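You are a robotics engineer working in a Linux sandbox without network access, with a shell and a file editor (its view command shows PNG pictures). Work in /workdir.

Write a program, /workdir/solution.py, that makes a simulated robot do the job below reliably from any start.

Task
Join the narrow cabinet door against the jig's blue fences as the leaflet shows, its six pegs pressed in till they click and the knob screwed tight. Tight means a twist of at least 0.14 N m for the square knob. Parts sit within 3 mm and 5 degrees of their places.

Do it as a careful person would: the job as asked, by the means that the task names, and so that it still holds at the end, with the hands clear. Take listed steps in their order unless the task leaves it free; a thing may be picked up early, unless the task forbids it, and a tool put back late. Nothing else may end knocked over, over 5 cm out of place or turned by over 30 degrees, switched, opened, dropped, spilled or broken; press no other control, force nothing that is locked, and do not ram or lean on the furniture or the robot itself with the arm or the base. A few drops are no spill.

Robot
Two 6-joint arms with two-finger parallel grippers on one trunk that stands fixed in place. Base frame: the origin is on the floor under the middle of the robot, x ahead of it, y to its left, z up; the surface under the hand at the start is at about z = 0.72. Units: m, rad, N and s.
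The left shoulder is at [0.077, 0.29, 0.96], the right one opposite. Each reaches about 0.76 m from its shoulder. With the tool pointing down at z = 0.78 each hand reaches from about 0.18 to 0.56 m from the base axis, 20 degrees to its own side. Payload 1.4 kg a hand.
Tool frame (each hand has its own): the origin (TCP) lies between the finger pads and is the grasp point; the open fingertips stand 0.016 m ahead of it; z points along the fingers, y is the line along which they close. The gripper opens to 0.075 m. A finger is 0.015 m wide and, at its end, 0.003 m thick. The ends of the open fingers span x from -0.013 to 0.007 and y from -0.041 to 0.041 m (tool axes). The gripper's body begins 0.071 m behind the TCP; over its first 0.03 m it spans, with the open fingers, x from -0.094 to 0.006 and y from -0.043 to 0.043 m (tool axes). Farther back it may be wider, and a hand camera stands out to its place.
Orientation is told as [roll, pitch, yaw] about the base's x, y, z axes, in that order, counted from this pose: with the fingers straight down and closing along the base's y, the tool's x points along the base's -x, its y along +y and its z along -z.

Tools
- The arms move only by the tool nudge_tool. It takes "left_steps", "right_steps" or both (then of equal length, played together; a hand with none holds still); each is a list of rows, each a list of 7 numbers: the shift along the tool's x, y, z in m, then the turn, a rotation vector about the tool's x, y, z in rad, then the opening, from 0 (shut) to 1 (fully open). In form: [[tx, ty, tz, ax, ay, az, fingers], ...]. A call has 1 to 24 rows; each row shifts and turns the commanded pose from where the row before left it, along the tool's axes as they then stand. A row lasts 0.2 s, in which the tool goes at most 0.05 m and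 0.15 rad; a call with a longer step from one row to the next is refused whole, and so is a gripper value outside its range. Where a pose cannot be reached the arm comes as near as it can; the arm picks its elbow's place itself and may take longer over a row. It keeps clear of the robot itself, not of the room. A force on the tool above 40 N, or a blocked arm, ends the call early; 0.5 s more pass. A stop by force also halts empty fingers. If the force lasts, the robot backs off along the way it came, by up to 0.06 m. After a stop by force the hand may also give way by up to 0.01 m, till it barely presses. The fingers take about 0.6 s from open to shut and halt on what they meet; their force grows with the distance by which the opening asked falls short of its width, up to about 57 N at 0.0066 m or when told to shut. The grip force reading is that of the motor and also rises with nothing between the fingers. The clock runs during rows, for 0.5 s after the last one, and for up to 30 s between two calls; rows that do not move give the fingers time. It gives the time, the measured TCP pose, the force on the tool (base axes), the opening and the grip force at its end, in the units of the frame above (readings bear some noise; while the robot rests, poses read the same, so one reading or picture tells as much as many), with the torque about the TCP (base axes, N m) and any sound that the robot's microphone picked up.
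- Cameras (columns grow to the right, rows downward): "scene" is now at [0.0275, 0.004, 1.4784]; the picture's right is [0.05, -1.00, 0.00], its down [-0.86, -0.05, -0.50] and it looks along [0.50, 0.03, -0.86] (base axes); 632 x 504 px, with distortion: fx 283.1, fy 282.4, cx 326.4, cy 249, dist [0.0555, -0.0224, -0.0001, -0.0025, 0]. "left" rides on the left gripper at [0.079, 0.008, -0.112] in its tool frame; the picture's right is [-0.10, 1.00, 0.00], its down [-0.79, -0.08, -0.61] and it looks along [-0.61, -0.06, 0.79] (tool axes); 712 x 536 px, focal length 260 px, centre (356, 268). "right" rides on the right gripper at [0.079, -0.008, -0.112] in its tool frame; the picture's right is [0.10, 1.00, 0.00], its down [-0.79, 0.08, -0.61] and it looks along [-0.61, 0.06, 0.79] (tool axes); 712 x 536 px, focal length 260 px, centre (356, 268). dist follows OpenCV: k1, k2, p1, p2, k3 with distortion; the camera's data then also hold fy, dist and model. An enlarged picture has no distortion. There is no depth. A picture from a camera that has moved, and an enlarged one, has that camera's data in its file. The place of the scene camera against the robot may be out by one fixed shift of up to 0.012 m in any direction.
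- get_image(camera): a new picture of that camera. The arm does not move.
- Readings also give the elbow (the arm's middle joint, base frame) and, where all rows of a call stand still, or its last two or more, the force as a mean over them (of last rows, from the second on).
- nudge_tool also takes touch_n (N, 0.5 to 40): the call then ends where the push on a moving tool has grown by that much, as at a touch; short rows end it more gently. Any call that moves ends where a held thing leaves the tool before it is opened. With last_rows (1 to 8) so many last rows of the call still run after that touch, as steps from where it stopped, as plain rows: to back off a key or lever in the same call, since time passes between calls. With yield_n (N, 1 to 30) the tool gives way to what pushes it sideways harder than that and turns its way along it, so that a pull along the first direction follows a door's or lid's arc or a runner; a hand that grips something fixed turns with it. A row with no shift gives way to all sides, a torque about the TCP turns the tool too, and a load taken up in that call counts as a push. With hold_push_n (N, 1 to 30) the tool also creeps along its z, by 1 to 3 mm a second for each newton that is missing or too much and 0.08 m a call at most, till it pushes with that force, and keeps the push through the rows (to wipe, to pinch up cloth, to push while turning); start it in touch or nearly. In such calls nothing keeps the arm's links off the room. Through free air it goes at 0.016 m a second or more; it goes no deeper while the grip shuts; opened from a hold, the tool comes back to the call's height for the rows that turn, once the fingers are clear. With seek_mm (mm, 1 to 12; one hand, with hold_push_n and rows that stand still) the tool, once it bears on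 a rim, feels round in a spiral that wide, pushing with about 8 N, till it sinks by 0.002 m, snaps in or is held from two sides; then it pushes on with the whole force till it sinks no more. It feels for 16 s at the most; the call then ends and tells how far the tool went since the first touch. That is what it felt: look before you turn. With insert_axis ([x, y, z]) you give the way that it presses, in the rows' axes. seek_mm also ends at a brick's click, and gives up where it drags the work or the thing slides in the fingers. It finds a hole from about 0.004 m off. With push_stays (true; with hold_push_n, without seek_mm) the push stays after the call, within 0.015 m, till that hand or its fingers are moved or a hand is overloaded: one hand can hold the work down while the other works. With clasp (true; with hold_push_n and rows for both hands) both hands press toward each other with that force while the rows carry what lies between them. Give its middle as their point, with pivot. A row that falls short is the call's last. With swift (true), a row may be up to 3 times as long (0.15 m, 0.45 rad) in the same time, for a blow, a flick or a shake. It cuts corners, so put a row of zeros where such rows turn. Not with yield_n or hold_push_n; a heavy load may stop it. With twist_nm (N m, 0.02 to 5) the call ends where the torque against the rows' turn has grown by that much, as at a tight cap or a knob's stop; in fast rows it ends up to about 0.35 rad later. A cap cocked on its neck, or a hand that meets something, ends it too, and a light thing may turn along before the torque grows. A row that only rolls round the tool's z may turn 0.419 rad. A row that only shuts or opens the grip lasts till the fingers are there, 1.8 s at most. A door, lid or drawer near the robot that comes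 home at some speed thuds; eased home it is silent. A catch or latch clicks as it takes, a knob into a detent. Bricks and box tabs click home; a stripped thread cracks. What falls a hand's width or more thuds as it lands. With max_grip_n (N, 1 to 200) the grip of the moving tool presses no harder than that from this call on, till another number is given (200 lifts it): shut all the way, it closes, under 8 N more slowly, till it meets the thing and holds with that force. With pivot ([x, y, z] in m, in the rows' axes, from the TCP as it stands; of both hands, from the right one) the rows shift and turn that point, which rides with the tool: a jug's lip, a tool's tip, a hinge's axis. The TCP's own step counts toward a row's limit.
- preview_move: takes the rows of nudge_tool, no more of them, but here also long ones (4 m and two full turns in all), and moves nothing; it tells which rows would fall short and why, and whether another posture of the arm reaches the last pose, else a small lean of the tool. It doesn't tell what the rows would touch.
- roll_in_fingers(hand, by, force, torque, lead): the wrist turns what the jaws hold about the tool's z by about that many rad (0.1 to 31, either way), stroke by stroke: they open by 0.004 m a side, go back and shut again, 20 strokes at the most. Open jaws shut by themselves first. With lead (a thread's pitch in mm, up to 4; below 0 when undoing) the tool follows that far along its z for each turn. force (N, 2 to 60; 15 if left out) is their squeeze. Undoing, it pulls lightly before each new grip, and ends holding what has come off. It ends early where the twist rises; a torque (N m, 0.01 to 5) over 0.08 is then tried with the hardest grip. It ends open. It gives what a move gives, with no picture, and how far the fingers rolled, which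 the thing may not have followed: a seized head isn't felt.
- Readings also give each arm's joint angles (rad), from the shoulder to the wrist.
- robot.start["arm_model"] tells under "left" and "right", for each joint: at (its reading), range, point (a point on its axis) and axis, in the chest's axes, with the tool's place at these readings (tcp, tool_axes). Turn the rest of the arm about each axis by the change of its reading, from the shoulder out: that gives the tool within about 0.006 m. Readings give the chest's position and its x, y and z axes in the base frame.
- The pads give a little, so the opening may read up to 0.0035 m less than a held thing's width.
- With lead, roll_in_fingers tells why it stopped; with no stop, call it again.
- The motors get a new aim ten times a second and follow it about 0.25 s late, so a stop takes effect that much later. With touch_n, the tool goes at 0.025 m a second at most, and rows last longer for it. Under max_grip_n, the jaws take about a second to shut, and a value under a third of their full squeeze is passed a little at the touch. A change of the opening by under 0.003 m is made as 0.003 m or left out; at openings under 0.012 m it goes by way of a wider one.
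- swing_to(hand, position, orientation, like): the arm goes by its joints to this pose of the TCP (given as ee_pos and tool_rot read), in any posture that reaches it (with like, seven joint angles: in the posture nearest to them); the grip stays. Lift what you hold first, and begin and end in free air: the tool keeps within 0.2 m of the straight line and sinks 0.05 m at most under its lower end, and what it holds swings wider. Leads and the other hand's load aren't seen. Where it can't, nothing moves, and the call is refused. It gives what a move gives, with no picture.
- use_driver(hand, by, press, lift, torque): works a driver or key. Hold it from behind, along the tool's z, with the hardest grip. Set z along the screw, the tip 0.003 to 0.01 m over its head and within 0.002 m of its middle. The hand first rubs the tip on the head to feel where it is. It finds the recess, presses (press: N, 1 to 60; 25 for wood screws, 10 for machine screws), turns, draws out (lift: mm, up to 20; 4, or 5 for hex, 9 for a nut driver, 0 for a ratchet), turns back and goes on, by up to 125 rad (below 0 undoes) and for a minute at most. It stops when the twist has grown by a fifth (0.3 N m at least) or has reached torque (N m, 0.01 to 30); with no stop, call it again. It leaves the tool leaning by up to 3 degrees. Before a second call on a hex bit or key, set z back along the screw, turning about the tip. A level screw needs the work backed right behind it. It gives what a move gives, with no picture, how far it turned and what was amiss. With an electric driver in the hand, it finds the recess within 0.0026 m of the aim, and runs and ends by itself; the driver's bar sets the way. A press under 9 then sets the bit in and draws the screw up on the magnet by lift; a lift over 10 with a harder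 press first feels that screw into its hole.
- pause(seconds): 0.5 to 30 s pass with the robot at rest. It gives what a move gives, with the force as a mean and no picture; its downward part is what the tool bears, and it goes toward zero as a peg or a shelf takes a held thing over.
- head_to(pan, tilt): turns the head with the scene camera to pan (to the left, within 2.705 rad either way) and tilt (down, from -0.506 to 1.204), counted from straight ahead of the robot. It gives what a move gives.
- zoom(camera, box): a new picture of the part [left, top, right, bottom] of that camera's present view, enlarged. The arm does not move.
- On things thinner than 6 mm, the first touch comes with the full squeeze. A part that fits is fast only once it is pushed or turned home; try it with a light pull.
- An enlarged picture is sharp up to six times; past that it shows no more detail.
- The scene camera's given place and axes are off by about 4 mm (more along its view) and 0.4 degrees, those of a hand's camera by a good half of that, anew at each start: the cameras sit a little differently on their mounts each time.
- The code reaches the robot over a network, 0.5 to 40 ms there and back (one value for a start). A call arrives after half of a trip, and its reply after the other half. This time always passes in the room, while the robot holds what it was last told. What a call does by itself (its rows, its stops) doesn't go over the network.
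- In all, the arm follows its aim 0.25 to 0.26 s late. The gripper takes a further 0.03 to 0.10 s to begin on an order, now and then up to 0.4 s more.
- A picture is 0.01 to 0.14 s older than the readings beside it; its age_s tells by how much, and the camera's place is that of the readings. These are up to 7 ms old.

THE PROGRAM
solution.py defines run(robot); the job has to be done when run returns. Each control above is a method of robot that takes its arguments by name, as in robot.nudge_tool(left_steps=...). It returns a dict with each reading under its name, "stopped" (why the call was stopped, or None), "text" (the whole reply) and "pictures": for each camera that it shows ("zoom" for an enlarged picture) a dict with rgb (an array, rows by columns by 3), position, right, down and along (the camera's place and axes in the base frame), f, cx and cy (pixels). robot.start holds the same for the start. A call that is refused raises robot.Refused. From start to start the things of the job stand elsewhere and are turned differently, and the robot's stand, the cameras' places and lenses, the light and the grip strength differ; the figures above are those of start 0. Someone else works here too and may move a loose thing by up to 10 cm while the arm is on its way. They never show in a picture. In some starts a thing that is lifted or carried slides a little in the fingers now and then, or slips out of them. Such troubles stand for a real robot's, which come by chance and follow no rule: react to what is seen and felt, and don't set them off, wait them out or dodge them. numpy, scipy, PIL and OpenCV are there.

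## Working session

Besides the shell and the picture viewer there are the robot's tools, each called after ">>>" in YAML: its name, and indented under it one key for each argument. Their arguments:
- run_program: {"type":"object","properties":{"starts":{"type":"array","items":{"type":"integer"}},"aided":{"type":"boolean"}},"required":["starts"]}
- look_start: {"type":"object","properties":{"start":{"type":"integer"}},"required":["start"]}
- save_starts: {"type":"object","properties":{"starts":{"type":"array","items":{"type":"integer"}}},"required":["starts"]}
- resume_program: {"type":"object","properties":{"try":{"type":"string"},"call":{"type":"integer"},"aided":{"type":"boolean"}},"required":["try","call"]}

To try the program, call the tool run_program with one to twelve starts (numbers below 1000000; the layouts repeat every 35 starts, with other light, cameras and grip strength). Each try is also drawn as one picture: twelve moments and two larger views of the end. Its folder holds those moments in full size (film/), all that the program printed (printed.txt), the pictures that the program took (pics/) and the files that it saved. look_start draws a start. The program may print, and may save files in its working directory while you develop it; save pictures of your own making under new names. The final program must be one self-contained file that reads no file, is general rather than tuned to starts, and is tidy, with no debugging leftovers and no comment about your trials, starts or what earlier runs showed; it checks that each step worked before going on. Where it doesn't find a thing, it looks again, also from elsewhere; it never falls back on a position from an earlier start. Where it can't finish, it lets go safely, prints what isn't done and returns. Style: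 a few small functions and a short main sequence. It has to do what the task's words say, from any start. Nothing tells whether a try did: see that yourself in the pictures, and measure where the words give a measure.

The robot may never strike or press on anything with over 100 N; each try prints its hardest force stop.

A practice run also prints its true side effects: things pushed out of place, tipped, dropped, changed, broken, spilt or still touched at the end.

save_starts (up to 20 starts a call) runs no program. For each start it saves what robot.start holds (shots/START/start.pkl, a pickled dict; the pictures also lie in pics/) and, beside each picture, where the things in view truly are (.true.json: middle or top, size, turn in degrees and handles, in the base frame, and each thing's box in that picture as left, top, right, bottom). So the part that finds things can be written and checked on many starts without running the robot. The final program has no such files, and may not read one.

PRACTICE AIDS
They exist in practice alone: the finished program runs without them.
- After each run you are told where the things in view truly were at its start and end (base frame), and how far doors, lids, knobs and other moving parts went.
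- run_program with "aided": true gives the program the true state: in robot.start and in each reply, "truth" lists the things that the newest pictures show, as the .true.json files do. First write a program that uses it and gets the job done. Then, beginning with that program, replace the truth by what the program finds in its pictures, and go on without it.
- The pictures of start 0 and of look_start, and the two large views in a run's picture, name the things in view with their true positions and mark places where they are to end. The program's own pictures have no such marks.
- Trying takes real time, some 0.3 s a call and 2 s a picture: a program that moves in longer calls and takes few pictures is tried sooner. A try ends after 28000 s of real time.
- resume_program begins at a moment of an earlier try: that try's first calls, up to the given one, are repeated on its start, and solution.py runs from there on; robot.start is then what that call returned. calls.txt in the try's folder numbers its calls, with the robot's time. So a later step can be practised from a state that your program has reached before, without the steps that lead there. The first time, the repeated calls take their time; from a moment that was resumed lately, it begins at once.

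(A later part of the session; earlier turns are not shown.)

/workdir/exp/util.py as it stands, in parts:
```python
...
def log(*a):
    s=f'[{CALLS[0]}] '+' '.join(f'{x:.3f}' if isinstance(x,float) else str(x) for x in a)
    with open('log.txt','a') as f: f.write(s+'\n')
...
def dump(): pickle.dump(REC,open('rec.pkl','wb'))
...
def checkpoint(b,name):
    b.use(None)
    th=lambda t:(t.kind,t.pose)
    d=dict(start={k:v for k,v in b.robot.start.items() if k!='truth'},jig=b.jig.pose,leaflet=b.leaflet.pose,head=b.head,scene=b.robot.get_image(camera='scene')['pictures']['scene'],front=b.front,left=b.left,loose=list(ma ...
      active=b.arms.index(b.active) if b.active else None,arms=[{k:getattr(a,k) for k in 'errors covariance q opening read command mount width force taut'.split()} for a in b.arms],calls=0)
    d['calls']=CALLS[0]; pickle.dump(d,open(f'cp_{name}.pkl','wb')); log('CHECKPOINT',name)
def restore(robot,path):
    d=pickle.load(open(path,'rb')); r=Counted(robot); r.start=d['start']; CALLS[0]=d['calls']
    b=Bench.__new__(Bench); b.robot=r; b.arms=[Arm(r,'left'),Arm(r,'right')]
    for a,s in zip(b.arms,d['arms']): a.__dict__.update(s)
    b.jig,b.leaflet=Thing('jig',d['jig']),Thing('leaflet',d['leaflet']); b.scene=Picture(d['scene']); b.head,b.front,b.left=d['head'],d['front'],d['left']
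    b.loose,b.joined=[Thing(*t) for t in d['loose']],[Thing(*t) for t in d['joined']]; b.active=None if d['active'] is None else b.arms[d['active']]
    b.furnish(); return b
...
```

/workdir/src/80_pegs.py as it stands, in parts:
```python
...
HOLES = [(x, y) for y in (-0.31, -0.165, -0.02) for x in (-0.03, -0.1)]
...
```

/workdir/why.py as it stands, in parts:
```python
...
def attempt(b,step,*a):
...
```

```bash
cd /workdir; cat src/60_carry.py src/70_frame.py
```

```text
# ---------------------------------------------------------------- picking up and putting down

HOVER = 0.035
SQUEEZE = 35
LYING = pose((0, 0, 0.007), turn((0, -np.pi / 2, 0)))
TILTS = np.r_[-40, -37, -33, -28, -20:41:10, 45, 50, 54] * DEG
Grip = namedtuple("Grip", "hold width opening cost")


@functools.cache
def pinch(tilt, depth):
    """A point of the pad near its tip and this high above its lowest corner, from the tool's origin."""
    axes = tool_axes(0, tilt)
    corners = np.array([(x, 0, z) for x, z in TIP_SIDES]) @ axes.T / 1000
    level = corners[:, 2].min() + depth
    back, front = sorted((a + (b - a) * (level - a[2]) / (b[2] - a[2]) for a, b in zip(corners, np.roll(corners, 1, 0))
                          if (a[2] < level) != (b[2] < level)), key=lambda end: end @ axes[:, 2])
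    return front + (back - front) * min(0.5, 0.007 / norm(back - front))


def hand_at(point, yaw, tilt, depth):
    return pose(point - turn((0, 0, yaw)) @ pinch(tilt, depth), tool_axes(yaw, tilt))


def grip_spots(thing):
    """Where the fingers may meet the thing: point, the way they point, its width, the pads' depth, and a cost."""
    half, quarter = np.pi, np.pi / 2
    if thing.kind == "peg" and abs(thing.pose[2, 2]) > 0.7:
        return [(thing.place + 0.001 * UP, k * 15 * DEG, 0.014, 0.004, 0) for k in range(24)]
    if thing.kind == "peg":
        along = np.arctan2(-thing.pose[1, 2], -thing.pose[0, 2])
        return [(apply(thing.pose, (0, 0, 0.0036)), along + k * 15 * DEG, 0.014, 0.0056, 0) for k in (0, 12)] + [
            (apply(thing.pose, (0, 0, -0.006)), along + k * quarter, 0.022, 0.0056, 12) for k in (1, 3)] + [
            (thing.place, along + k * 15 * DEG, 0.018, 0.0056, 15 + abs(wrap(k, 12))) for k in range(24) if 0 < abs(wrap(k, 12)) < 5]
    spots = {"stile": [((0, y, 0.01), quarter, 0.042, 0.007, abs(y) * 40) for y in (0, -0.025, 0.025)],
             "panel": [((0, y, 0.01), quarter, 0.058, 0.0075, abs(y) * 30) for y in (0, -0.02, 0.02)],
             "knob": [((0, 0, 0.021), yaw, 0.03, 0.007, 0) for yaw in (0, quarter)]}.get(
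        thing.kind, [((0, 0, 0.01), 0, 0.04, 0.007, 0)])
    return [(apply(thing.pose, point), heading(thing.pose) + yaw + flip + skew * DEG, width + abs(skew) / 2000, depth,
             cost + (skew != 0) * 15 + abs(skew) / 5)
            for point, yaw, width, depth, cost in spots for flip in (0, half)
            for skew in ((0,) if thing.kind in ("stile", "panel") else (0, -15, 15, -30, 30))]


def grips_of(thing):
    back, play = inverse(thing.pose), 0.007 if thing.kind == "peg" else 0.011
    return [Grip(back @ hand_at(point, yaw, tilt, depth), width, width + play, cost + (tilt - 0.3) ** 2 / 2)
            for point, yaw, width, depth, cost in grip_spots(thing) for tilt in TILTS]


def strain(bench, arm, tools, opening, ignore):
    """A cost for having the hand at each of these poses: endless out of reach or in collision."""
    costs = np.full(len(tools), np.inf)
    wrists = apply(tools, [(-0.044, 0, -0.19)])[:, 0]
    some = np.flatnonzero((norm(wrists - arm.pivots[0]) < 0.64) & (tools[:, 2, 2] < -0.4))
    if len(some):
        q, miss = arm.solve(tools[some])
        some, q = some[miss < 3e-4], q[miss < 3e-4]
    if len(some):
        above, miss = arm.solve(shifted(tools[some], (HOVER + 0.01) * UP), q, 6)
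        some, q, above = some[miss < 3e-4], q[miss < 3e-4], above[miss < 3e-4]
    if len(some):
        slack = np.minimum(q - arm.limits[0], arm.limits[1] - q)
        gaps = np.minimum(bench.gaps(tools[some], opening, ignore), np.minimum(plate_gaps(arm, q), plate_gaps(arm, above)) / 6)
        costs[some] = np.where(gaps > 0, 4 * np.exp(-slack / 0.12).sum(1) + 12 * np.exp(-gaps.clip(0) / 0.001), np.inf)
    return costs


def strains(bench, arm, thing, grips, places):
    """The strain of each grip (rows) with the thing at each place (columns)."""
    costs = np.full((len(grips), len(places)), np.inf)
    for opening in {grip.opening for grip in grips}:
        rows = [k for k, grip in enumerate(grips) if grip.opening == opening]
        tools = places[None] @ np.array([grips[k].hold for k in rows])[:, None]
        costs[rows] = strain(bench, arm, tools.reshape(-1, 4, 4), opening, [thing]).reshape(len(rows), -1)
    return costs


def as_peg_hold(hold):
    """The hold on a peg, turned about the peg so that it lies with the fingers level and from above."""
    hold = flat(0, 0, 0, np.pi / 2 - np.arctan2(hold[1, 1], hold[0, 1])) @ hold
    return hold if hold[0, 2] < 0 else flat(0, 0, 0, np.pi) @ hold


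class Route:
    """Ways to bring a thing of some kind to one of the goals, if need be by putting it down and taking it anew."""

    def __init__(self, bench, kind, goals, goal_costs=0.0):
        self.bench, self.kind, self.goals, self.goal_costs = bench, kind, np.array(goals), goal_costs

    def to_goals(self, arm, thing, grips):
        costs = np.full((len(grips), len(self.goals)), np.inf)
        exact = [k for k, grip in enumerate(grips) if grip.cost < 10]
        costs[exact] = strains(self.bench, arm, thing, [grips[k] for k in exact], self.goals)
        others = [other for other in self.bench.loose if other is not thing and other.kind != "holder"]
        return costs + np.where(clearance(self.goals, thing.shape.skin, 0.0, others) > 0, self.goal_costs, np.inf)

    def stops(self, thing):
        """Free places on the table and on the jig's board, and for each what it costs to go on from there."""
        bench, rest = self.bench, LYING if self.kind == "peg" else np.eye(4)
        spots = [(x, y, TABLE) for x in np.arange(max(bench.front + 0.02, 0.25), bench.jig.place[0] - 0.03, 0.04)
                 for y in np.arange(-0.2, min(0.21, bench.left - 0.08), 0.05)]
        places = np.array([flat(*spot, yaw) @ rest for spot in spots for yaw in np.arange(12) * 30 * DEG])
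        places = places[clearance(places, thing.shape.skin, 0.0, bench.things_but(thing) + bench.furniture) > 0.018]
        if self.kind not in ("peg", "stile"):
            more = np.array([bench.jig.pose @ flat(-0.115, y, BOARD - TABLE, yaw)
                             for y in np.arange(-0.32, -0.07, 0.04) for yaw in np.arange(12) * 30 * DEG])
            places = np.vstack([places, more[clearance(more, thing.shape.skin, 0.0, bench.things_but(thing, bench.jig)) > 0.012]])
        if not len(places):
            raise Trouble("there is no room to put anything down")
        grips, onward = grips_of(Thing(self.kind, flat(0, 0, TABLE) @ rest)), np.full(len(places), np.inf)
        for arm in bench.arms:
            costs = self.to_goals(arm, thing, grips).min(1) + [grip.cost for grip in grips]
            best = [k for k in np.argsort(costs)[:8] if costs[k] < np.inf]
            if best:
                there = strains(bench, arm, thing, [grips[k] for k in best], places) + costs[best, None]
                onward = np.minimum(onward, there.min(0))
        return places, np.minimum(onward, 100 + 50 * norm(places[:, :2, 3] - (0.33, 0)))

    def first_grip(self):
        """The arm, thing and grip that begin the easiest way."""
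        options = []
        for thing, arm in itertools.product(self.bench.loose, self.bench.arms):
            if thing.kind == self.kind:
                grips = grips_of(thing)
                costs = strains(self.bench, arm, thing, grips, thing.pose[None])[:, 0] + [grip.cost for grip in grips]
                best = [k for k in np.argsort(costs)[:40] if costs[k] < np.inf]
                grips = [self.as_held(grips[k]) for k in best], [grips[k] for k in best]
                if best:
                    options.append((arm, thing, *grips, costs[best], self.to_goals(arm, thing, grips[0]).min(1)))
        if not options:
            return None
        if min((costs + onward).min() for *_, costs, onward in options) > 18:
            places, onward = self.stops(options[0][1])
            places, onward = places[np.argsort(onward)[:120]], np.sort(onward)[:120]
            for arm, thing, held, _, _, direct in options:
                by_stop = (strains(self.bench, arm, thing, held[:12], places) + onward).min(1) + 10
                direct[:12] = np.minimum(direct[:12], by_stop)
        arm, thing, _, grips, costs, onward = min(options, key=lambda o: (o[4] + o[5].clip(max=999)).min())
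        debug("plan", self.kind, arm.side, (costs + onward.clip(max=999)).min(), costs[(costs + onward.clip(max=999)).argmin()])
        return arm, thing, grips[(costs + onward.clip(max=999)).argmin()]

    def as_held(self, grip):
        """The grip as it is once the fingers have shut and turned the thing square to them."""
        if self.kind != "peg":
            return grip._replace(hold=flat(0, 0, 0, -wrap(heading(grip.hold), np.pi / 2)) @ grip.hold, cost=0)
        return grip._replace(hold=as_peg_hold(grip.hold)) if grip.cost < 10 else grip

    def fetch(self):
        """Gives the arm that then holds such a thing, and the goal that it reaches best."""
        for _ in range(6):
            first = self.first_grip()
            if first is None:
                draw_out(self.bench, self.bench.any(self.kind))
            if first is None or not pick(self.bench, *first):
                continue
            arm, thing, grip = first
            held = [self.as_held(grip)._replace(hold=arm.hold)]
            costs = self.to_goals(arm, thing, held)[0]
            if costs.min() < 18:
                return arm, self.goals[costs.argmin()]
            places, onward = self.stops(thing)
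            onward = onward + strains(self.bench, arm, thing, held, places)[0]
            if costs.min() < onward.min() + 10:
                return arm, self.goals[costs.argmin()]
            put_down(self.bench, arm, places[onward.argmin()] if onward.min() < np.inf else arm.origin)
        raise Trouble(f"the {self.kind} could not be brought into reach")


def fingertip_on(bench, point, ignore, way=np.zeros(3)):
    """The arm and its easiest pose with the lowest edge of the shut fingers at the point, and free to go this way."""
    fingers, tools, costs = hand_points(0.0)[0][:2 * len(FINGER_POINTS)], [], []
    for yaw, tilt in itertools.product(np.arange(-90, 91, 15) * DEG, np.arange(-37.5, 46, 7.5) * DEG):
        spots = fingers @ tool_axes(yaw, tilt).T
        tools.append(pose(point - spots[spots[:, 2] < spots[:, 2].min() + 0.0003].mean(0), tool_axes(yaw, tilt)))
        costs.append(2 * abs(tilt))
    costs = np.array([sum(strain(bench, arm, shifted(np.array(tools), by), 0.0, ignore) for by in (0 * way, way)) / 2
                      + costs + 2 * (arm is not bench.active) for arm in bench.arms])
    if costs.min() == np.inf:
        raise Trouble("no fingertip gets there")
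    side, best = np.unravel_index(costs.argmin(), costs.shape)
    return bench.arms[side], tools[best]


def draw_out(bench, thing):
    """Presses a fingertip on a thing that no grip reaches, and slides it to where one does."""
    ways = np.vstack([ring(radius, 0, corners=8)[1:] for radius in (0.03, 0.055, 0.08)])
    others, grips = bench.things_but(thing) + bench.furniture, [grip for grip in grips_of(thing) if grip.cost < 10]
    free = np.all([clearance(shifted(thing.pose, share * ways), thing.shape.skin, 0.0, others) > 0.01 * share
                   for share in (0.3, 0.6, 1)], 0)
    costs = np.min([strains(bench, arm, thing, grips, shifted(thing.pose, ways)).min(0) for arm in bench.arms], 0)
    costs = np.where(free, costs + 20 * norm(ways), np.inf)
    if costs.min() == np.inf or thing.kind == "peg":
        raise Trouble(f"the {thing.kind} can't be taken")
    way, top = ways[costs.argmin()], np.array([0.004, 0.007, 0.025 if thing.kind == "knob" else 0.019])
    arm, touch = fingertip_on(bench, apply(thing.pose, top), [thing], way)
    arm.opening, planned = 0.0, thing.place
    bench.travel(arm, shifted(touch, HOVER * UP))
    find_again(bench, arm, thing)
    lower(arm, shifted(touch, thing.place - planned), force=4, beyond=0.005)
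    start = arm.pose
    arm.move(shifted(start, way), pace=0.15, hold_push_n=6)
    debug("drawn", arm.side, way, twist_to(start, arm.pose) * 1000, arm.force)
    thing.pose = shifted(thing.pose, -arm.miss(start) * (1, 1, 0))
    arm.swing(arm.read)
    arm.move(shifted(arm.pose, HOVER * UP))


def lower(arm, target, point=(0, 0, 0), force=8, tolerance=0.001, beyond=0.0):
    """Straight down till a point that rides on the tool is where the target has it; the last of the way slowly."""
    if not arm.move(shifted(target, 0.007 * UP), pace=0.3, touch_n=16):
        raise Trouble("the hand met something on its way down")
    arm.creep(apply(target, point) - beyond * UP, point, force, tolerance)


def pick(bench, arm, thing, grip):
    """Takes the thing and lifts it; tells False if a close look shows that it lies otherwise than planned."""
    planned = hover(bench, arm, thing, grip)
    if thing.kind == "peg":
        find_peg_again(bench, arm, thing)
    else:
        find_again(bench, arm, thing)
    change = twist_to(planned, thing.pose @ grip.hold)
    if norm(change[:3]) > 0.008 or norm(change[3:]) > 0.25:
        return False
    close_on(bench, arm, thing, grip)
    arm.move(shifted(arm.pose, HOVER * UP))
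    check_hold(arm)
    return True


def hover(bench, arm, thing, grip):
    arm.opening = min(0.075, grip.opening + 0.016 * (thing.kind == "peg"))
    bench.travel(arm, shifted(thing.pose @ grip.hold, (HOVER + 0.01) * UP))
    return thing.pose @ grip.hold


def close_on(bench, arm, thing, grip):
    target = thing.pose @ grip.hold
    gaps = [bench.gaps(target[None], grip.opening + extra, [thing])[0] for extra in (0, 0.005, 0.01)]
    arm.opening = min(0.075, grip.opening + 0.005 * (np.array(gaps[1:]) > min(gaps[0], 0.002) - 1e-4).sum())
    arm.move(shifted(target, 0.025 * UP))
    if thing.kind == "peg":
        lower(arm, shifted(target, 0.008 * UP))
        bench.look(arm, thing, sliding(0.001, 0.05 * (abs(thing.pose[2, 2]) < 0.7)), apply(thing.pose, thing.shape.points))
        target = thing.pose @ grip.hold
        arm.creep(target[:3, 3])
    else:
        lower(arm, target)
    debug("grasp", arm, thing, target)
    if norm(arm.miss(target)) > 0.004:
        raise Trouble(f"the fingers don't get round the {thing.kind}")
    arm.grip(0.0, max_grip_n=SQUEEZE)
    if thing.kind != "peg":
        thing.pose = twisted(thing.pose, np.r_[0, 0, 0, wrap(heading(arm.pose) - heading(thing.pose), np.pi / 2) * UP])
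    arm.held, arm.hold, arm.origin = thing, inverse(thing.pose) @ arm.pose, thing.pose
    if thing.kind == "peg" and grip.cost < 10:
        arm.hold = as_peg_hold(arm.hold)
    arm.hold = arm.hold @ pose((0, inverse(arm.hold)[1, 3] - inverse(grip.hold)[1, 3], 0))


def find_again(bench, arm, thing, doubt=0.003):
    if bench.look(arm, thing, sliding(doubt, 0.8 * doubt / thing.shape.radius)) < 0.45:
        raise Trouble(f"the {thing.kind} is not where it was")


def find_peg_again(bench, arm, peg):
    bench.look(arm)
    view = Overview(bench.picture, arm.pose @ arm.mount, gripper_things(arm.pose, arm.width))
    seen = view.peg_near(peg.place, [thing for thing in bench.things if thing is not peg])
    debug("peg", view, peg, seen)
    if seen.match < 0.6:
        raise Trouble("the peg is not where it was")
    if abs(seen.pose[2, 2]) > 0.7 and seen.pose[2, 2] * peg.pose[2, 2] > 0.7:
        seen.pose = pose(seen.place, peg.pose[:3, :3])
    peg.pose = seen.pose


def check_hold(arm):
    """Sees how the thing sits in the fingers."""
    thing = arm.held
    if arm.width < 0.003:
        arm.held = None
        raise Trouble(f"the {thing.kind} is not in the fingers")
    thing.pose = inverse(arm.hold)
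    picture = arm.picture(apply(arm.pose @ thing.pose, thing.shape.points), 0.006)
    fingers = gripper_things(np.eye(4), arm.width)
    loose = 0.001 / thing.shape.radius
    for scale in (1, 4):
        root = spread(0.001, 0.0005, 0.001, 0.3 * loose, max(0.025, loose), max(0.015, 0.3 * loose)) * scale
        fit = Fit([picture], np.eye(4), arm.mount, FIXED, [(thing, root)], fingers).search().refine()
        debug("hold", fit, arm, thing)
        if fit.matches[0] > 0.55:
            arm.hold = inverse(fit.poses()[1])
            return


def put_down(bench, arm, goal):
    thing = arm.held
    bench.travel(arm, shifted(goal @ arm.hold, (HOVER - 0.01) * UP))
    check_hold(arm)
    bench.look(arm)
    target, middle = goal @ arm.hold, inverse(arm.hold)[:3, 3]
    lower(arm, target, middle, 3, beyond=0.005)
    debug("put", arm, thing, goal)
    thing.pose = shifted(goal, -arm.miss(target, middle) * (1, 1, 0))
    let_go(arm)


def let_go(arm):
    arm.grip(arm.width + 0.008)
    arm.held = None
    arm.move(shifted(arm.pose, HOVER * UP))

# ---------------------------------------------------------------- joining the frame

Slot = namedtuple("Slot", "kind x y yaw short aside")
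SLOTS = [Slot("stile", -0.021, -0.165, 0, np.arange(0.016, 0.12, 0.02), 0.004),
         Slot("rail", -0.065, -0.02, 0, (0.028, 0.04, 0.055), 0.011),
         Slot("panel", -0.065, -0.0925, 0, (0.019, 0.03, 0.045), 0.004),
         Slot("rail", -0.065, -0.165, 0, (0.028, 0.04, 0.055), 0.011),
         Slot("panel", -0.065, -0.2375, 0, (0.019, 0.03, 0.045), 0.004),
         Slot("knob rail", -0.065, -0.31, 0, (0.028, 0.04, 0.055), 0.011),
         Slot("stile", -0.109, -0.165, np.pi, (0.028, 0.04), 0.004)]
Face = namedtuple("Face", "reach floor top opening")
FRONTS = {"stile": Face(0.021, 0.005, 0.019, 0.07), "panel": Face(0.029, 0.003, 0.0113, 0.05),
          "rail": Face(0.0452, 0.003, 0.0114, 0.011)}
SIDES = {"stile": Face(0.165, 0.009, 0.019, 0.013), "panel": Face(0.052, 0.004, 0.0127, 0.013),
         "rail": Face(0.02, 0.009, 0.019, 0.013)}


def home_of(bench, slot):
    return bench.jig.pose @ flat(slot.x, slot.y, BOARD - TABLE, slot.yaw)


def offset(bench, part, slot):
    """How far the part lies beyond and to the left of its place, and by how much it is turned."""
    x, y, _ = apply(inverse(bench.jig.pose), part.place)
    return x - slot.x, y - slot.y, wrap(heading(part.pose) - heading(bench.jig.pose), np.pi)


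def touching(face, way, tilt):
    """The hand's pose, from the middle of a part's foot, with the fingers on the face that is pushed this way."""
    axes = tool_axes(0, tilt)
    fingers = hand_points(face.opening)[0][:2 * len(FINGER_POINTS)] @ axes.T
    floor = fingers[:, 2].min() - face.floor
    low = fingers[fingers[:, 2] < floor + face.top]
    contact = low[low @ way > (low @ way).max() - 0.0008].mean(0)
    return pose(-face.reach * way - (contact[0], contact[1], floor), axes)


def come_beside(bench, part, faces, way, travel):
    """Lowers the fingers next to the part. Gives the arm, and its pose when it touches."""
    face, along = faces[part.kind.split()[-1]], bench.jig.pose[:3, :3] @ way
    holds = np.array([touching(face, way, tilt * DEG) for tilt in (22, 28, 10, 34, 0, 40, -12, 48)])
    askew = wrap(heading(part.pose) - heading(bench.jig.pose), np.pi)
    tools = shifted(pose(part.place, bench.jig.pose[:3, :3]) @ holds, np.cross(askew * UP, -face.reach * along))
    costs = np.array([strain(bench, arm, shifted(tools, -0.005 * along), face.opening, [])
                      + strain(bench, arm, shifted(tools, (travel + 0.004) * along), face.opening, bench.things)
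                      + 0.7 * np.arange(len(holds)) for arm in bench.arms])
    if costs.min() == np.inf:
        raise Trouble(f"the {part.kind} can't be pushed")
    side, best = np.unravel_index(costs.argmin(), costs.shape)
    arm, touch, planned = bench.arms[side], tools[best], part.pose
    arm.opening = face.opening
    bench.travel(arm, shifted(touch, 0.025 * UP - 0.005 * along))
    find_again(bench, arm, part, 0.0005)
    part.pose = planned
    lower(arm, shifted(touch, -0.005 * along))
    debug("beside", arm.side, round(np.arcsin(-touch[2, 0]) / DEG), arm.miss(touch) * -1000)
    return arm, touch


def push_forward(bench, part, way):
    """Pushes the part this far towards the back fence, and a little more."""
    forward = bench.jig.pose[:3, 0]
    arm, touch = come_beside(bench, part, FRONTS, np.array([1.0, 0, 0]), way)
    for share in np.linspace(0, 1, int(way / 0.03) + 2)[1:]:
        arm.move(shifted(touch, (share * way - 0.004) * forward), pace=0.12, touch_n=18)
    arm.shift(arm.miss(shifted(touch, (way + 0.0035) * forward)), touch_n=16)
    debug("pushed", arm, twist_to(shifted(touch, way * forward), arm.pose))
    part.pose = shifted(part.pose, forward * np.clip(-arm.miss(touch) @ forward, 0, way))
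    back = shifted(arm.pose, -0.006 * forward)
    arm.move(back, shifted(back, HOVER * UP - 0.01 * forward))


def nudge_aside(bench, part, way):
    """The opening fingers shift the part this far to the left."""
    arm, _ = come_beside(bench, part, SIDES, np.array([0, np.sign(way), 0]), 0.0)
    planned = part.pose
    find_again(bench, arm, part, 0.0005)
    gap = clearance(arm.pose[None], *hand_points(arm.width), [part])[0]
    debug("nudge", part.kind, arm.side, way * 1000, gap * 1000)
    narrow = arm.opening
    arm.grip(arm.width + 2 * (gap + abs(way)))
    arm.grip(narrow)
    part.pose = shifted(planned, way * bench.jig.pose[:3, 1])
    arm.move(shifted(arm.pose, 0.025 * UP))


def slide_home(bench, part, slot):
    """First sideways into line, then forward into the groove, till the head camera shows it in its place."""
    tenons = slot.kind.endswith("rail") or slot.yaw
    for count in range(10):
        bench.inspect(part, sliding(0.004, 0.003 / part.shape.radius))
        beyond, left, askew = offset(bench, part, slot)
        debug("offset", part.kind, beyond * 1000, left * 1000, askew / DEG)
        allowed = 0.0008 + 0.00015 * count
        if beyond < -0.01 and not (-0.0022 if tenons else -0.008) < left < 0.002:
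            nudge_aside(bench, part, -left + 0.0005)
        elif -beyond + abs(askew) * SIDES[part.kind.split()[-1]].reach > allowed + 0.0004:
            push_forward(bench, part, -beyond)
        elif left < -allowed and not tenons:
            nudge_aside(bench, part, -left + 0.0015)
        else:
            return
    raise Trouble(f"the {part.kind} does not go home")


def lined_up(bench, slot):
    """The part that already lies on the board in front of this slot, if any."""
    for part in bench.loose:
        beyond, left, askew = offset(bench, part, slot)
        facing = slot.kind != "stile" or np.cos(heading(part.pose) - heading(home_of(bench, slot))) > 0
        if part.kind == slot.kind and facing and part.place[2] > TABLE + 0.006 and abs(askew) < 0.1:
            if -slot.short[-1] - 0.01 < beyond < 0.003 and -0.015 < left < 0.004:
                return part
    return None


def join(bench, slot):
    home, part = home_of(bench, slot), lined_up(bench, slot)
    if part is None:
        flips = (0,) if slot.kind == "stile" else (0, np.pi)
        goals = [shifted(home, bench.jig.pose[:3, :3] @ (-short, -slot.aside, 0)) @ flat(0, 0, 0, flip)
                 for short in slot.short for flip in flips]
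        arm, goal = Route(bench, slot.kind, goals, 20 * np.repeat(slot.short, len(flips))).fetch()
        part = arm.held
        put_down(bench, arm, goal)
    slide_home(bench, part, slot)
    bench.loose.remove(part)
    bench.joined.append(part)
```

```bash
cd /workdir; cat src/80_pegs.py src/85_knob.py src/89_work.py; echo ------; cat exp/util.py exp/e2.py exp/e10.py; cat build.py ed.py lg.sh
```

```text
# ---------------------------------------------------------------- the pegs

HOLES = [(x, y) for y in (-0.31, -0.165, -0.02) for x in (-0.03, -0.1)]
PEG_TIP = np.array([0, 0, -0.017])


def bring_over(bench, arm, goal, part, spot, tip):
    """Brings the held thing's tip to just above a spot of the part. Gives the spot, and the tip in the tool's frame."""
    above = pose(apply(part.pose, spot) + 0.005 * UP - tip, goal[:3, :3])
    bench.travel(arm, shifted(above @ arm.hold, 0.018 * UP))
    bench.look(arm, part, sliding(0.002, 0.005))
    check_hold(arm)
    point = apply(inverse(arm.hold), tip)
    lower(arm, pose(apply(part.pose, spot) + 0.005 * UP - tip, goal[:3, :3]) @ arm.hold, point)
    if not bench.look(arm, part, sliding(0.0007, 0.002), apply(part.pose, spot) + np.outer((0, 0.015), UP)):
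        raise Trouble(f"the {part.kind} is not where it was")
    return apply(part.pose, spot), point


def insert_peg(bench, stile, mouth):
    """Fetches a peg and sets its tip in the hole; gives the arm that holds it."""
    goals = [flat(*apply(stile.pose, mouth) + 0.005 * UP, yaw) for yaw in np.arange(24) * 15 * DEG]
    arm, goal = Route(bench, "peg", goals).fetch()
    arm.grip(0.0, max_grip_n=200)
    for _ in range(3):
        hole, tip = bring_over(bench, arm, goal, stile, mouth, PEG_TIP)
        arm.creep(hole - 0.004 * UP, tip, 6)
        if arm.bearing(tip)[2] < hole[2] - 0.002:
            return arm
    raise Trouble("the peg does not find its hole")


def take_again(bench, peg, stile, mouth):
    """Takes hold of a peg that stands in its hole; gives the arm."""
    grips = grips_of(peg)
    seated = pose(apply(stile.pose, mouth) + 0.005 * UP, peg.pose[:3, :3])
    costs = np.array([strains(bench, arm, peg, grips, seated[None])[:, 0] + [grip.cost for grip in grips] for arm in bench.arms])
    side, best = np.unravel_index(costs.argmin(), costs.shape)
    arm = bench.arms[side]
    hover(bench, arm, peg, grips[best])
    peg_height(bench, arm, peg, stile, mouth)
    close_on(bench, arm, peg, grips[best])
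    arm.grip(0.0, max_grip_n=200)
    return arm


def peg_height(bench, arm, peg, stile, mouth):
    """How far the head of the peg in this hole stands off the stile."""
    peg.pose = pose((*apply(stile.pose, mouth)[:2], peg.place[2]), turn(heading(peg.pose) * UP))
    root = spread(0.0007, 0.0007, 0.003, 0.02, 0.02, 0)
    if bench.look(arm, peg, root, apply(peg.pose, peg.shape.points)) < 0.45:
        raise Trouble("the peg is not in its hole")
    debug("proud", (peg.place[2] - 0.005 - DOOR_TOP) * 1000)
    return peg.place[2] - 0.005 - DOOR_TOP


def set_peg(bench, hole):
    """Presses a peg into the hole till it clicks; one that stays proud is taken higher up and pressed again."""
    place = apply(bench.jig.pose, (*hole, DOOR_TOP - TABLE))
    stile, mouth = min(((part, mouth) for part in bench.joined for mouth in part.shape.holes),
                       key=lambda pair: norm(apply(pair[0].pose, pair[1]) - place))
    peg = next((peg for peg in bench.loose if norm(peg.place - place - 0.007 * UP) < 0.008 and peg.pose[2, 2] > 0.9), None)
    for count in range(3):
        arm = take_again(bench, peg, stile, mouth) if peg else insert_peg(bench, stile, mouth)
        peg, place = arm.held, apply(stile.pose, mouth)
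        clicked = arm.creep(place - 0.03 * UP, apply(inverse(arm.hold), PEG_TIP), 31)
        debug("clicked", clicked, arm.force)
        arm.ease()
        peg.pose = pose(place + (0.005 if clicked else 0.007) * UP)
        let_go(arm)
        if peg_height(bench, arm, peg, stile, mouth) < (0.0013 if clicked else 0.0005 * count):
            bench.loose.remove(peg)
            bench.joined.append(peg)
            return
    raise Trouble("the peg does not go home")

# ---------------------------------------------------------------- the knob

STUD_TOP = np.array([0, 0, 0.031])
STEP = 15 * DEG


def about(place, angle):
    """A clockwise turn about the upright through this place."""
    return flat(*place, -angle) @ pose(-place)


def sweep(bench, arm, knob, tool):
    """Through how many steps the hand can turn the knob from this pose on, and at what strain."""
    costs = strain(bench, arm, np.array([about(knob.place, k * STEP) @ tool for k in range(13)]), 0.055, [knob])
    count = int(np.argmax(np.r_[costs, np.inf] > 7)) - 1
    return count, costs[:count + 1].mean() if count > 0 else np.inf


def best_stroke(bench, knob):
    """The arm, grip and number of steps of the longest easy turn."""
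    grips = [grip._replace(opening=0.055) for grip in grips_of(knob) if grip.cost < 10 and grip.hold[2, 0] <= 1e-6]
    options = [(arm, grip, *sweep(bench, arm, knob, knob.pose @ grip.hold)) for arm in bench.arms for grip in grips]
    return max(options, key=lambda o: min(o[2], 7) + 0.2 * o[2] - 0.3 * o[3] + 3 * o[1].hold[2, 0] + (o[0] is bench.active))[:3]


def knob_height(bench, arm, knob):
    if bench.look(arm, knob, spread(0.0015, 0.0015, 0.003, 0.02, 0.02, 0.1), apply(knob.pose, knob.shape.points)) < 0.45:
        raise Trouble("the knob is not on its stud")
    return knob.place[2] - DOOR_TOP

# ---------------------------------------------------------------- the job

def empty_hands(bench):
    """Puts back what a hand still holds, and frees the fingers."""
    for arm in bench.arms:
        if arm.held and arm.width < 0.003:
            arm.held = None
        if arm.held:
            put_down(bench, arm, arm.origin)


def attempt(bench, step, *arguments):
    """Does a step; after a mishap it looks at the table anew and tries again."""
    for tries_left in range(4, -1, -1):
        try:
            return step(bench, *arguments)
        except (Trouble, bench.robot.Refused):
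            debug("trouble")
            if not tries_left:
                raise
        empty_hands(bench)
        bench.survey()
------

import pickle,time,traceback,sys
np.set_printoptions(precision=2,suppress=True,linewidth=200)
def overlay(fit,k=0):
    pic=fit.pictures[k]; im=pic.rgb.copy(); u=fit.project(pic,fit.visible())[0]
    for w in u: cv2.circle(im,(int(w[0]*16),int(w[1]*16)),10,(255,0,0),-1,cv2.LINE_AA,4)
    return im
COUNT=[0]; LOG=[]; CALLS=[0]
def save(name,im):
    COUNT[0]+=1; cv2.imwrite(f'o{COUNT[0]:03d}_{name}.jpg',im[...,::-1]); return COUNT[0]
def mm(t): return np.r_[t[:3]*1000,t[3:]/DEG].round(1)
def log(*a):
    s=f'[{CALLS[0]}] '+' '.join(f'{x:.3f}' if isinstance(x,float) else str(x) for x in a)
    with open('log.txt','a') as f: f.write(s+'\n')
def debug(what,*a):
    if what=='look':
        fit,arm,focus=a; n=save('look',np.hstack([overlay(fit,k) for k in range(len(fit.pictures))])); P=fit.poses()
        log(f'o{n} look',arm.side,f'{fit.overall:.2f}','arm',mm(twist_to(fit.starts[0],P[0])),*([focus.kind,f'{fit.matches[0]:.2f}',mm(twist_to(fit.starts[1],P[1]))[[0,1,5]]] if focus else []))
    elif what=='inspect':
        fit,part=a; n=save('inspect',overlay(fit)); log(f'o{n} inspect',part.kind,f'{fit.matches[0]:.2f} {fit.overall:.2f}',mm(twist_to(fit.starts[0],fit.poses()[0]))[:3])
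    elif what=='press':
        arm,miss=a; log('  press',(miss*1000).round(1),'flex',((arm.bearing((0,0,0))-arm.pose[:3,3])*1000).round(1),arm.force,arm.reply.get('heard',''))
    elif what=='hold':
        fit,arm,thing=a; n=save('hold',overlay(fit)); log(f'o{n} hold',thing.kind,f'{fit.matches[0]:.2f} w{arm.width*1000:.1f}',mm(twist_to(fit.starts[1],fit.poses()[1])))
    elif what=='grasp':
        arm,thing,target=a; log('grasp',arm.side,thing.kind,thing.place.round(3),'tilt',round(np.arcsin(-target[2,0])/DEG),'miss',mm(twist_to(target,arm.pose)),arm.force)
    elif what=='put':
        arm,thing,goal=a; log('put',arm.side,thing.kind,goal[:3,3].round(3),'miss',mm(twist_to(goal,arm.pose@inverse(arm.hold))),arm.force)
    elif what=='peg':
        view,peg,seen=a; f=Fit([view.picture],view.camera,np.eye(4),FIXED,[(seen,FIXED)]); n=save('peg',overlay(f)); log(f'o{n} peg {seen.match:.2f}',mm(twist_to(peg.pose,seen.pose)))
    elif what=='shift':
        arm,by,before,step=a; log('  shift',(by*1000).round(1),'err',((arm.pose-before)[:3,3]*1000-by*1000).round(1),'dq',(step[:3]*1000).round(0),'q3 %.2f'%arm.q[2],arm.force)
    elif what=='trouble': log('TROUBLE',' < '.join(f.name for f in traceback.extract_tb(sys.exc_info()[2])[::-1]),repr(sys.exc_info()[1]))
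    elif what=='pushed': log('pushed',mm(a[1]),a[0].force)
    else: log(what,*a)
REC=[]
_send=Arm.send
def _rec(self,commands,**o):
    q0,c0=self.q,self.command; r=_send(self,commands,**o)
    REC.append(dict(call=CALLS[0],side=self.side,q0=q0,c0=c0,commands=np.array(commands),q=self.q,c=self.command,lead=self.lead,read=self.read,pose=self.pose,o=o,reply={k:v for k,v in self.reply.items() if k!='pictures'},by=sys._getframe(2).f_code.co_name))
    return r
Arm.send=_rec
def dump(): pickle.dump(REC,open('rec.pkl','wb'))
class Counted:
    def __init__(s,r): s.r=r; s.start=r.start; s.Refused=r.Refused
    def __getattr__(s,n):
        f=getattr(s.r,n)
        def g(**k):
            CALLS[0]+=1; r=f(**k)
            extra=[l for l in r['text'].split('\n') if l and not l.startswith(('left_','right_','left joints','right joints','time','chest','head','stops so'))] if n in('nudge_tool','roll_in_fingers','pause','swing_to') else []
            if extra: log('   >',' | '.join(extra)[:400])
            return r
        return g
def checkpoint(b,name):
    b.use(None)
    th=lambda t:(t.kind,t.pose)
    d=dict(start={k:v for k,v in b.robot.start.items() if k!='truth'},jig=b.jig.pose,leaflet=b.leaflet.pose,head=b.head,scene=b.robot.get_image(camera='scene')['pictures']['scene'],front=b.front,left=b.left,loose=list(map(th,b.loose)),joined=list(map(th,b.joined)),
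      active=b.arms.index(b.active) if b.active else None,arms=[{k:getattr(a,k) for k in 'errors covariance q opening read command mount width force taut'.split()} for a in b.arms],calls=0)
    d['calls']=CALLS[0]; pickle.dump(d,open(f'cp_{name}.pkl','wb')); log('CHECKPOINT',name)
def restore(robot,path):
    d=pickle.load(open(path,'rb')); r=Counted(robot); r.start=d['start']; CALLS[0]=d['calls']
    b=Bench.__new__(Bench); b.robot=r; b.arms=[Arm(r,'left'),Arm(r,'right')]
    for a,s in zip(b.arms,d['arms']): a.__dict__.update(s)
    b.jig,b.leaflet=Thing('jig',d['jig']),Thing('leaflet',d['leaflet']); b.scene=Picture(d['scene']); b.head,b.front,b.left=d['head'],d['front'],d['left']
    b.loose,b.joined=[Thing(*t) for t in d['loose']],[Thing(*t) for t in d['joined']]; b.active=None if d['active'] is None else b.arms[d['active']]
    b.furnish(); return b
def bare_arms(robot,n):
    now=robot.start; r=Counted(robot); r.start=pickle.load(open(f'/workdir/shots/{n}/start.pkl','rb')); arms=[Arm(r,'left'),Arm(r,'right')]
    for a in arms: a.note(now); a.command=a.read; a.opening=a.width
    return arms
def run(robot):
    t0=time.time()
    try:
        b=Bench(Counted(robot)); log('missing',b.missing(),'front',b.front,'left',b.left,'jig',b.jig.place)
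        pickle.dump(dict(jig=b.jig.pose,leaflet=b.leaflet.pose,loose=[(t.kind,t.pose) for t in b.loose],left=b.left,missing=b.missing()),open('layout.pkl','wb'))
        for arm in b.arms: b.calibrate(arm)
        for slot in SLOTS:
            attempt(b,join,slot); log('JOINED',slot.kind,time.time()-t0)
        checkpoint(b,'frame')
        print('done')
    except Exception as e:
        log(traceback.format_exc()); print('FAILED',repr(e))
    dump()
def stroke(bench,arm,knob,steps,pace=0.4,**o):
    start=arm.pose; c=knob.place
    for part in np.array_split(np.arange(1,steps+1),max(1,steps//3)):
        ok=arm.move(*[about(c,k*STEP)@start for k in part],pace=pace,twist_nm=0.12)
        a=-wrap(heading(arm.pose)-heading(start))
        r=arm.stopped or arm.reply
        log('  turn',round(a/DEG),'off',mm(twist_to(about(c,a)@start,arm.pose)),arm.force,r[arm.side+'_moment'],'w',arm.width,r['stopped'])
        if not ok: break
    knob.pose=about(c,a)@knob.pose
    return ok
def run(robot):
    try:
        b=restore(robot,'/workdir/runs/023_start20/cp_frame.pkl')
        rail=next(t for t in b.joined if t.kind=='knob rail')
        goals=[flat(*apply(rail.pose,STUD_TOP),yaw) for yaw in np.arange(24)*STEP]
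        arm,goal=Route(b,'knob',goals).fetch(); knob=arm.held
        top,tip=bring_over(b,arm,goal,rail,STUD_TOP,np.zeros(3))
        arm.creep(top-0.012*UP,tip,4); log('on stud',(arm.bearing(tip)-top)*1000,arm.force)
        knob.pose=flat(*top-0.0075*UP,heading(arm.pose@inverse(arm.hold)))
        arm.ease(); let_go(arm); log('height',knob_height(b,arm,knob)*1000,mm(twist_to(flat(*top),knob.pose)))
        for k in range(30):
            arm,grip,n=best_stroke(b,knob); log('stroke',arm.side,n,np.arcsin(-grip.hold[2,0])/DEG)
            hover(b,arm,knob,grip); h=knob_height(b,arm,knob); log('height',h*1000,mm(twist_to(flat(*top),knob.pose)))
            close_on(b,arm,knob,grip); ok=stroke(b,arm,knob,n); 
            if not ok: break
            let_go(arm)
    except Exception as e:
        log(traceback.format_exc()); print('FAILED',repr(e))
    dump()
import glob,sys
parts=sorted(glob.glob('src/[0-8]*.py'))+(sys.argv[1:] or ['src/90_main.py'])
open('solution.py','w').write('\n'.join(open(f).read() for f in parts))
def sub(p,a,b):
    p=p if '/' in p or '.' in p else __import__('glob').glob(f'/workdir/src/{p}*.py')[0]
    s=open(p).read(); assert s.count(a)>=1,(p,a); open(p,'w').write(s.replace(a,b))
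def between(p,a,b,new):
    p=p if '/' in p or '.' in p else __import__('glob').glob(f'/workdir/src/{p}*.py')[0]
    s=open(p).read(); i=s.index(a); j=s.index(b,i) if b else len(s); open(p,'w').write(s[:i]+new+s[j:])
#!/bin/bash
# lg.sh RUN [from-call] [to-call] : compact log
awk -v a=${2:-0} -v b=${3:-99999} '{n=substr($1,2)+0} /^\[/{on=(n>=a&&n<=b)} on' runs/$1/log.txt | grep -v '^ *[~^]*$' | sed -E 's/ +/ /g; s/\[ /[/g; s/ \]/]/g' | cut -c1-${W:-150}
```

```bash
cd /workdir; cat > exp/e11.py <<'EOF'
def run(robot):
    t0=time.time()
    try:
        b=restore(robot,'/workdir/runs/023_start20/cp_frame.pkl')
        for hole in HOLES:
            attempt(b,set_peg,hole); log('PEGGED',hole,time.time()-t0)
        checkpoint(b,'pegs')
        print('done')
    except Exception as e:
        log(traceback.format_exc()); print('FAILED',repr(e))
    dump()
EOF
python build.py exp/util.py exp/e11.py; python -c "import solution"
```

```text
(no output)
```

>>> resume_program:
  try: "023_start20"
  call: 445

```text
start 20: the program ran to its end; ended at 1228 s after 601 calls; force stops 0; side effects: none; picture: runs/036_start20/film.png
truly, at the start (base frame, m): door stile middle [0.412, 0.113, 0.729], turned -91.0 degrees; door stile middle [0.339, 0.1, 0.729], turned 94.0 degrees; door rail middle [0.525, 0.454, 0.729], turned -93.0 degrees; door rail middle [0.659, 0.377, 0.729], turned 144.0 degrees; knob rail middle [0.407, 0.398, 0.735], turned -125.0 degrees; raised panel middle [0.566, -0.322, 0.729], turned 42.0 degrees; raised panel middle [0.428, -0.269, 0.729], turned -43.0 degrees; walnut peg middle [0.452, -0.114, 0.727], turned -171.0 degrees; walnut peg middle [0.513, -0.181, 0.727], turned 109.0 degrees; walnut peg middle [0.55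, -0.226, 0.737], turned -90.0 degrees; walnut peg middle [0.655, -0.116, 0.727], turned -154.0 degrees; walnut peg middle [0.6, -0.18, 0.737], turned -90.0 degrees; walnut peg middle [0.692, -0.203, 0.727], turned 99.0 degrees; square knob middle [0.646, 0.479, 0.732], turned -8.0 degrees; peg holder middle [0.575, -0.18, 0.729], turned -90.0 degrees
truly, at the end (base frame, m): door stile middle [0.599, 0.108, 0.741], turned -89.0 degrees; door stile middle [0.51, 0.107, 0.741], turned 91.0 degrees; door rail middle [0.555, 0.108, 0.741], turned -90.0 degrees; door rail middle [0.553, 0.253, 0.741], turned 90.0 degrees; knob rail middle [0.556, -0.037, 0.747], turned -89.0 degrees; raised panel middle [0.555, 0.035, 0.741], turned 90.0 degrees; raised panel middle [0.554, 0.181, 0.741], turned -89.0 degrees; walnut peg middle [0.59, 0.108, 0.75], turned -119.0 degrees; walnut peg middle [0.519, 0.108, 0.751], turned 153.0 degrees; walnut peg middle [0.588, 0.253, 0.75], turned -145.0 degrees; walnut peg middle [0.521, -0.037, 0.75], turned -74.0 degrees; walnut peg middle [0.518, 0.253, 0.75], turned -167.0 degrees; square knob middle [0.646, 0.479, 0.732], turned -8.0 degrees
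done
```

```bash
cd /workdir; ./lg.sh 036_start20 | grep -v " press \| look \| shift " | cut -c1-140
```

```text
[445] plan peg right 3.318 1.649
[447] o2 peg 0.84 [0.5 0.2 0. 0. 0. -0.3]
[466] grasp right peg [0.55 -0.22 0.74] tilt 30 miss [0.7 -0.1 -0.4 -0.6 0.8 0.] [-0.8 0. 0.7]
[469] o4 hold peg 0.90 w12.6 [-0.9 0.1 0.5 0.2 1.7 -0.1]
[473] o6 hold peg 0.90 w12.2 [-0.2 0.1 0.4 0. -0.4 -0.1]
[507] > heard: snap
[507] clicked True [2. 1.7 17.2]
[512] proud 0.017
[512] PEGGED (-0.03, -0.31) 87.465
[512] plan peg right 3.276 1.651
[514] o10 peg 0.76 [-0.1 0.3 0. 0. 0. 0.1]
[536] grasp right peg [0.6 -0.18 0.74] tilt 30 miss [-0.2 -0.1 -0.2 -0.2 0.8 0.2] [-1.3 0.4 1.7]
[539] o12 hold peg 0.95 w12.6 [-0.1 0.1 1.1 0.1 1.1 -0.1]
[543] o14 hold peg 0.88 w12.2 [-0.4 -0. 0.6 -0.2 0.4 0.1]
[576] > heard: snap
[576] clicked True [1.6 1. 18.6]
[581] proud -0.252
[581] PEGGED (-0.1, -0.31) 175.216
[581] plan peg right 6.048 3.441
[583] o18 peg 0.89 [-0.3 -0.2 0. 0. 0. -0.3]
[603] grasp right peg [0.45 -0.12 0.73] tilt -37 miss [-0.9 -0.1 -1.3 0.8 1.5 2.9] [0. -0.9 11.5]
[606] o20 hold peg 0.85 w12.6 [0.5 -0.4 1.4 0.8 1.6 -1.]
[611] o22 hold peg 0.93 w12.2 [-0.4 0.1 0.7 0.4 0. -0.6]
[645] > heard: snap
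[645] clicked True [-0.1 -0.7 10.8]
[650] proud -0.037
[650] PEGGED (-0.03, -0.165) 282.702
[650] plan peg right 10.090 3.081
[652] o26 peg 0.93 [0.7 0.3 0. 0. 0. -0.9]
[672] grasp right peg [0.51 -0.18 0.73] tilt 45 miss [0.2 -0.3 -0.5 -0.5 1.2 -2.1] [-1.1 -1.2 1.5]
[675] o28 hold peg 0.79 w12.6 [-0.1 0.1 0.3 0.2 -0.1 0.2]
[680] o30 hold peg 0.90 w12.2 [0.1 -0. 0.2 0.1 -1.6 0.1]
[721] clicked False [-1.5 -1.5 33.6]
[726] proud 0.418
[731] proud 0.755
[748] grasp left peg [0.53 0.11 0.76] tilt 20 miss [-0.1 -0. 0.1 0.3 0.9 -0.1] [-0.7 0.4 0.7]
[758] > heard: snap
[758] clicked True [1.2 -0.3 14.]
[763] proud -0.698
[763] PEGGED (-0.1, -0.165) 428.215
[763] plan peg right 22.028 3.067
[767] o37 peg 0.94 [0.3 -0.7 0. 0. 0. -0.8]
[782] grasp right peg [0.66 -0.11 0.73] tilt 40 miss [0.4 0. 0.6 0. 0.3 1.6] [-1.7 -0.9 0.1]
[785] o39 hold peg 0.93 w12.6 [-2.2 -0.1 -0.7 -0.1 1.5 -0.2]
[787] o40 hold peg 0.99 w12.6 [-0.7 0. 0.8 0.1 -0.8 0.]
[797] put right peg [0.33 0.15 0.73] miss [1.3 2.2 0.8 0.4 0.1 0.1] [-0.9 -0.7 4.8]
[799] plan peg left 6.003 3.413
[803] o43 peg 0.85 [2.4 1.8 0. -0. -0. -0.1]
[821] grasp left peg [0.33 0.15 0.73] tilt -37 miss [-0.6 0.2 -0.1 -0.1 1.6 -1.1] [-0.5 2.5 8.5]
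[824] o45 hold peg 0.88 w12.6 [0.1 0.3 0.9 -0.5 1.7 0.7]
[829] o47 hold peg 0.92 w12.2 [-0.1 -0.1 0.2 -0.1 0.3 0.1]
[874] > heard: snap
[874] clicked True [8.3 -0.4 16.7]
[879] proud 0.167
[879] PEGGED (-0.03, -0.02) 583.730
[879] plan peg right 34.152 15.080
[883] o51 peg 0.83 [-0.3 -0.8 0. 0. 0. -0.1]
[921] grasp right peg [0.69 -0.21 0.73] tilt 40 miss [-0.2 -0.2 0.2 -0. 0.3 -3.4] [1.6 -0.5 0.]
[924] o53 hold peg 0.89 w21.6 [0.1 0.1 0.6 0.4 -0.5 -0.3]
[927] o54 hold peg 0.88 w21.6 [-0.1 -0.1 0.1 -0.2 0. 0.]
[935] put right peg [0.33 0.1 0.73] miss [-1. 1.4 -0.3 -0. 0.6 0.3] [-1.7 -2.2 6.1]
[937] plan peg left 6.113 3.520
[941] o57 peg 0.89 [0.4 1.6 0. -0. -0. 1.1]
[966] grasp left peg [0.33 0.1 0.73] tilt -37 miss [-0. -0. 0.1 -0.4 1.4 -0.2] [-0.2 0. 10.]
[969] o59 hold peg 0.90 w12.6 [0.3 0.1 0.9 -0.3 1.9 0.3]
[973] o61 hold peg 0.89 w12.2 [-0.1 -0.1 0.2 -0.1 0.6 0.2]
[1038] > heard: snap
[1038] clicked True [3.2 0.7 10.9]
[1043] proud 0.506
[1043] PEGGED (-0.1, -0.02) 804.064
[1046] CHECKPOINT pegs
```

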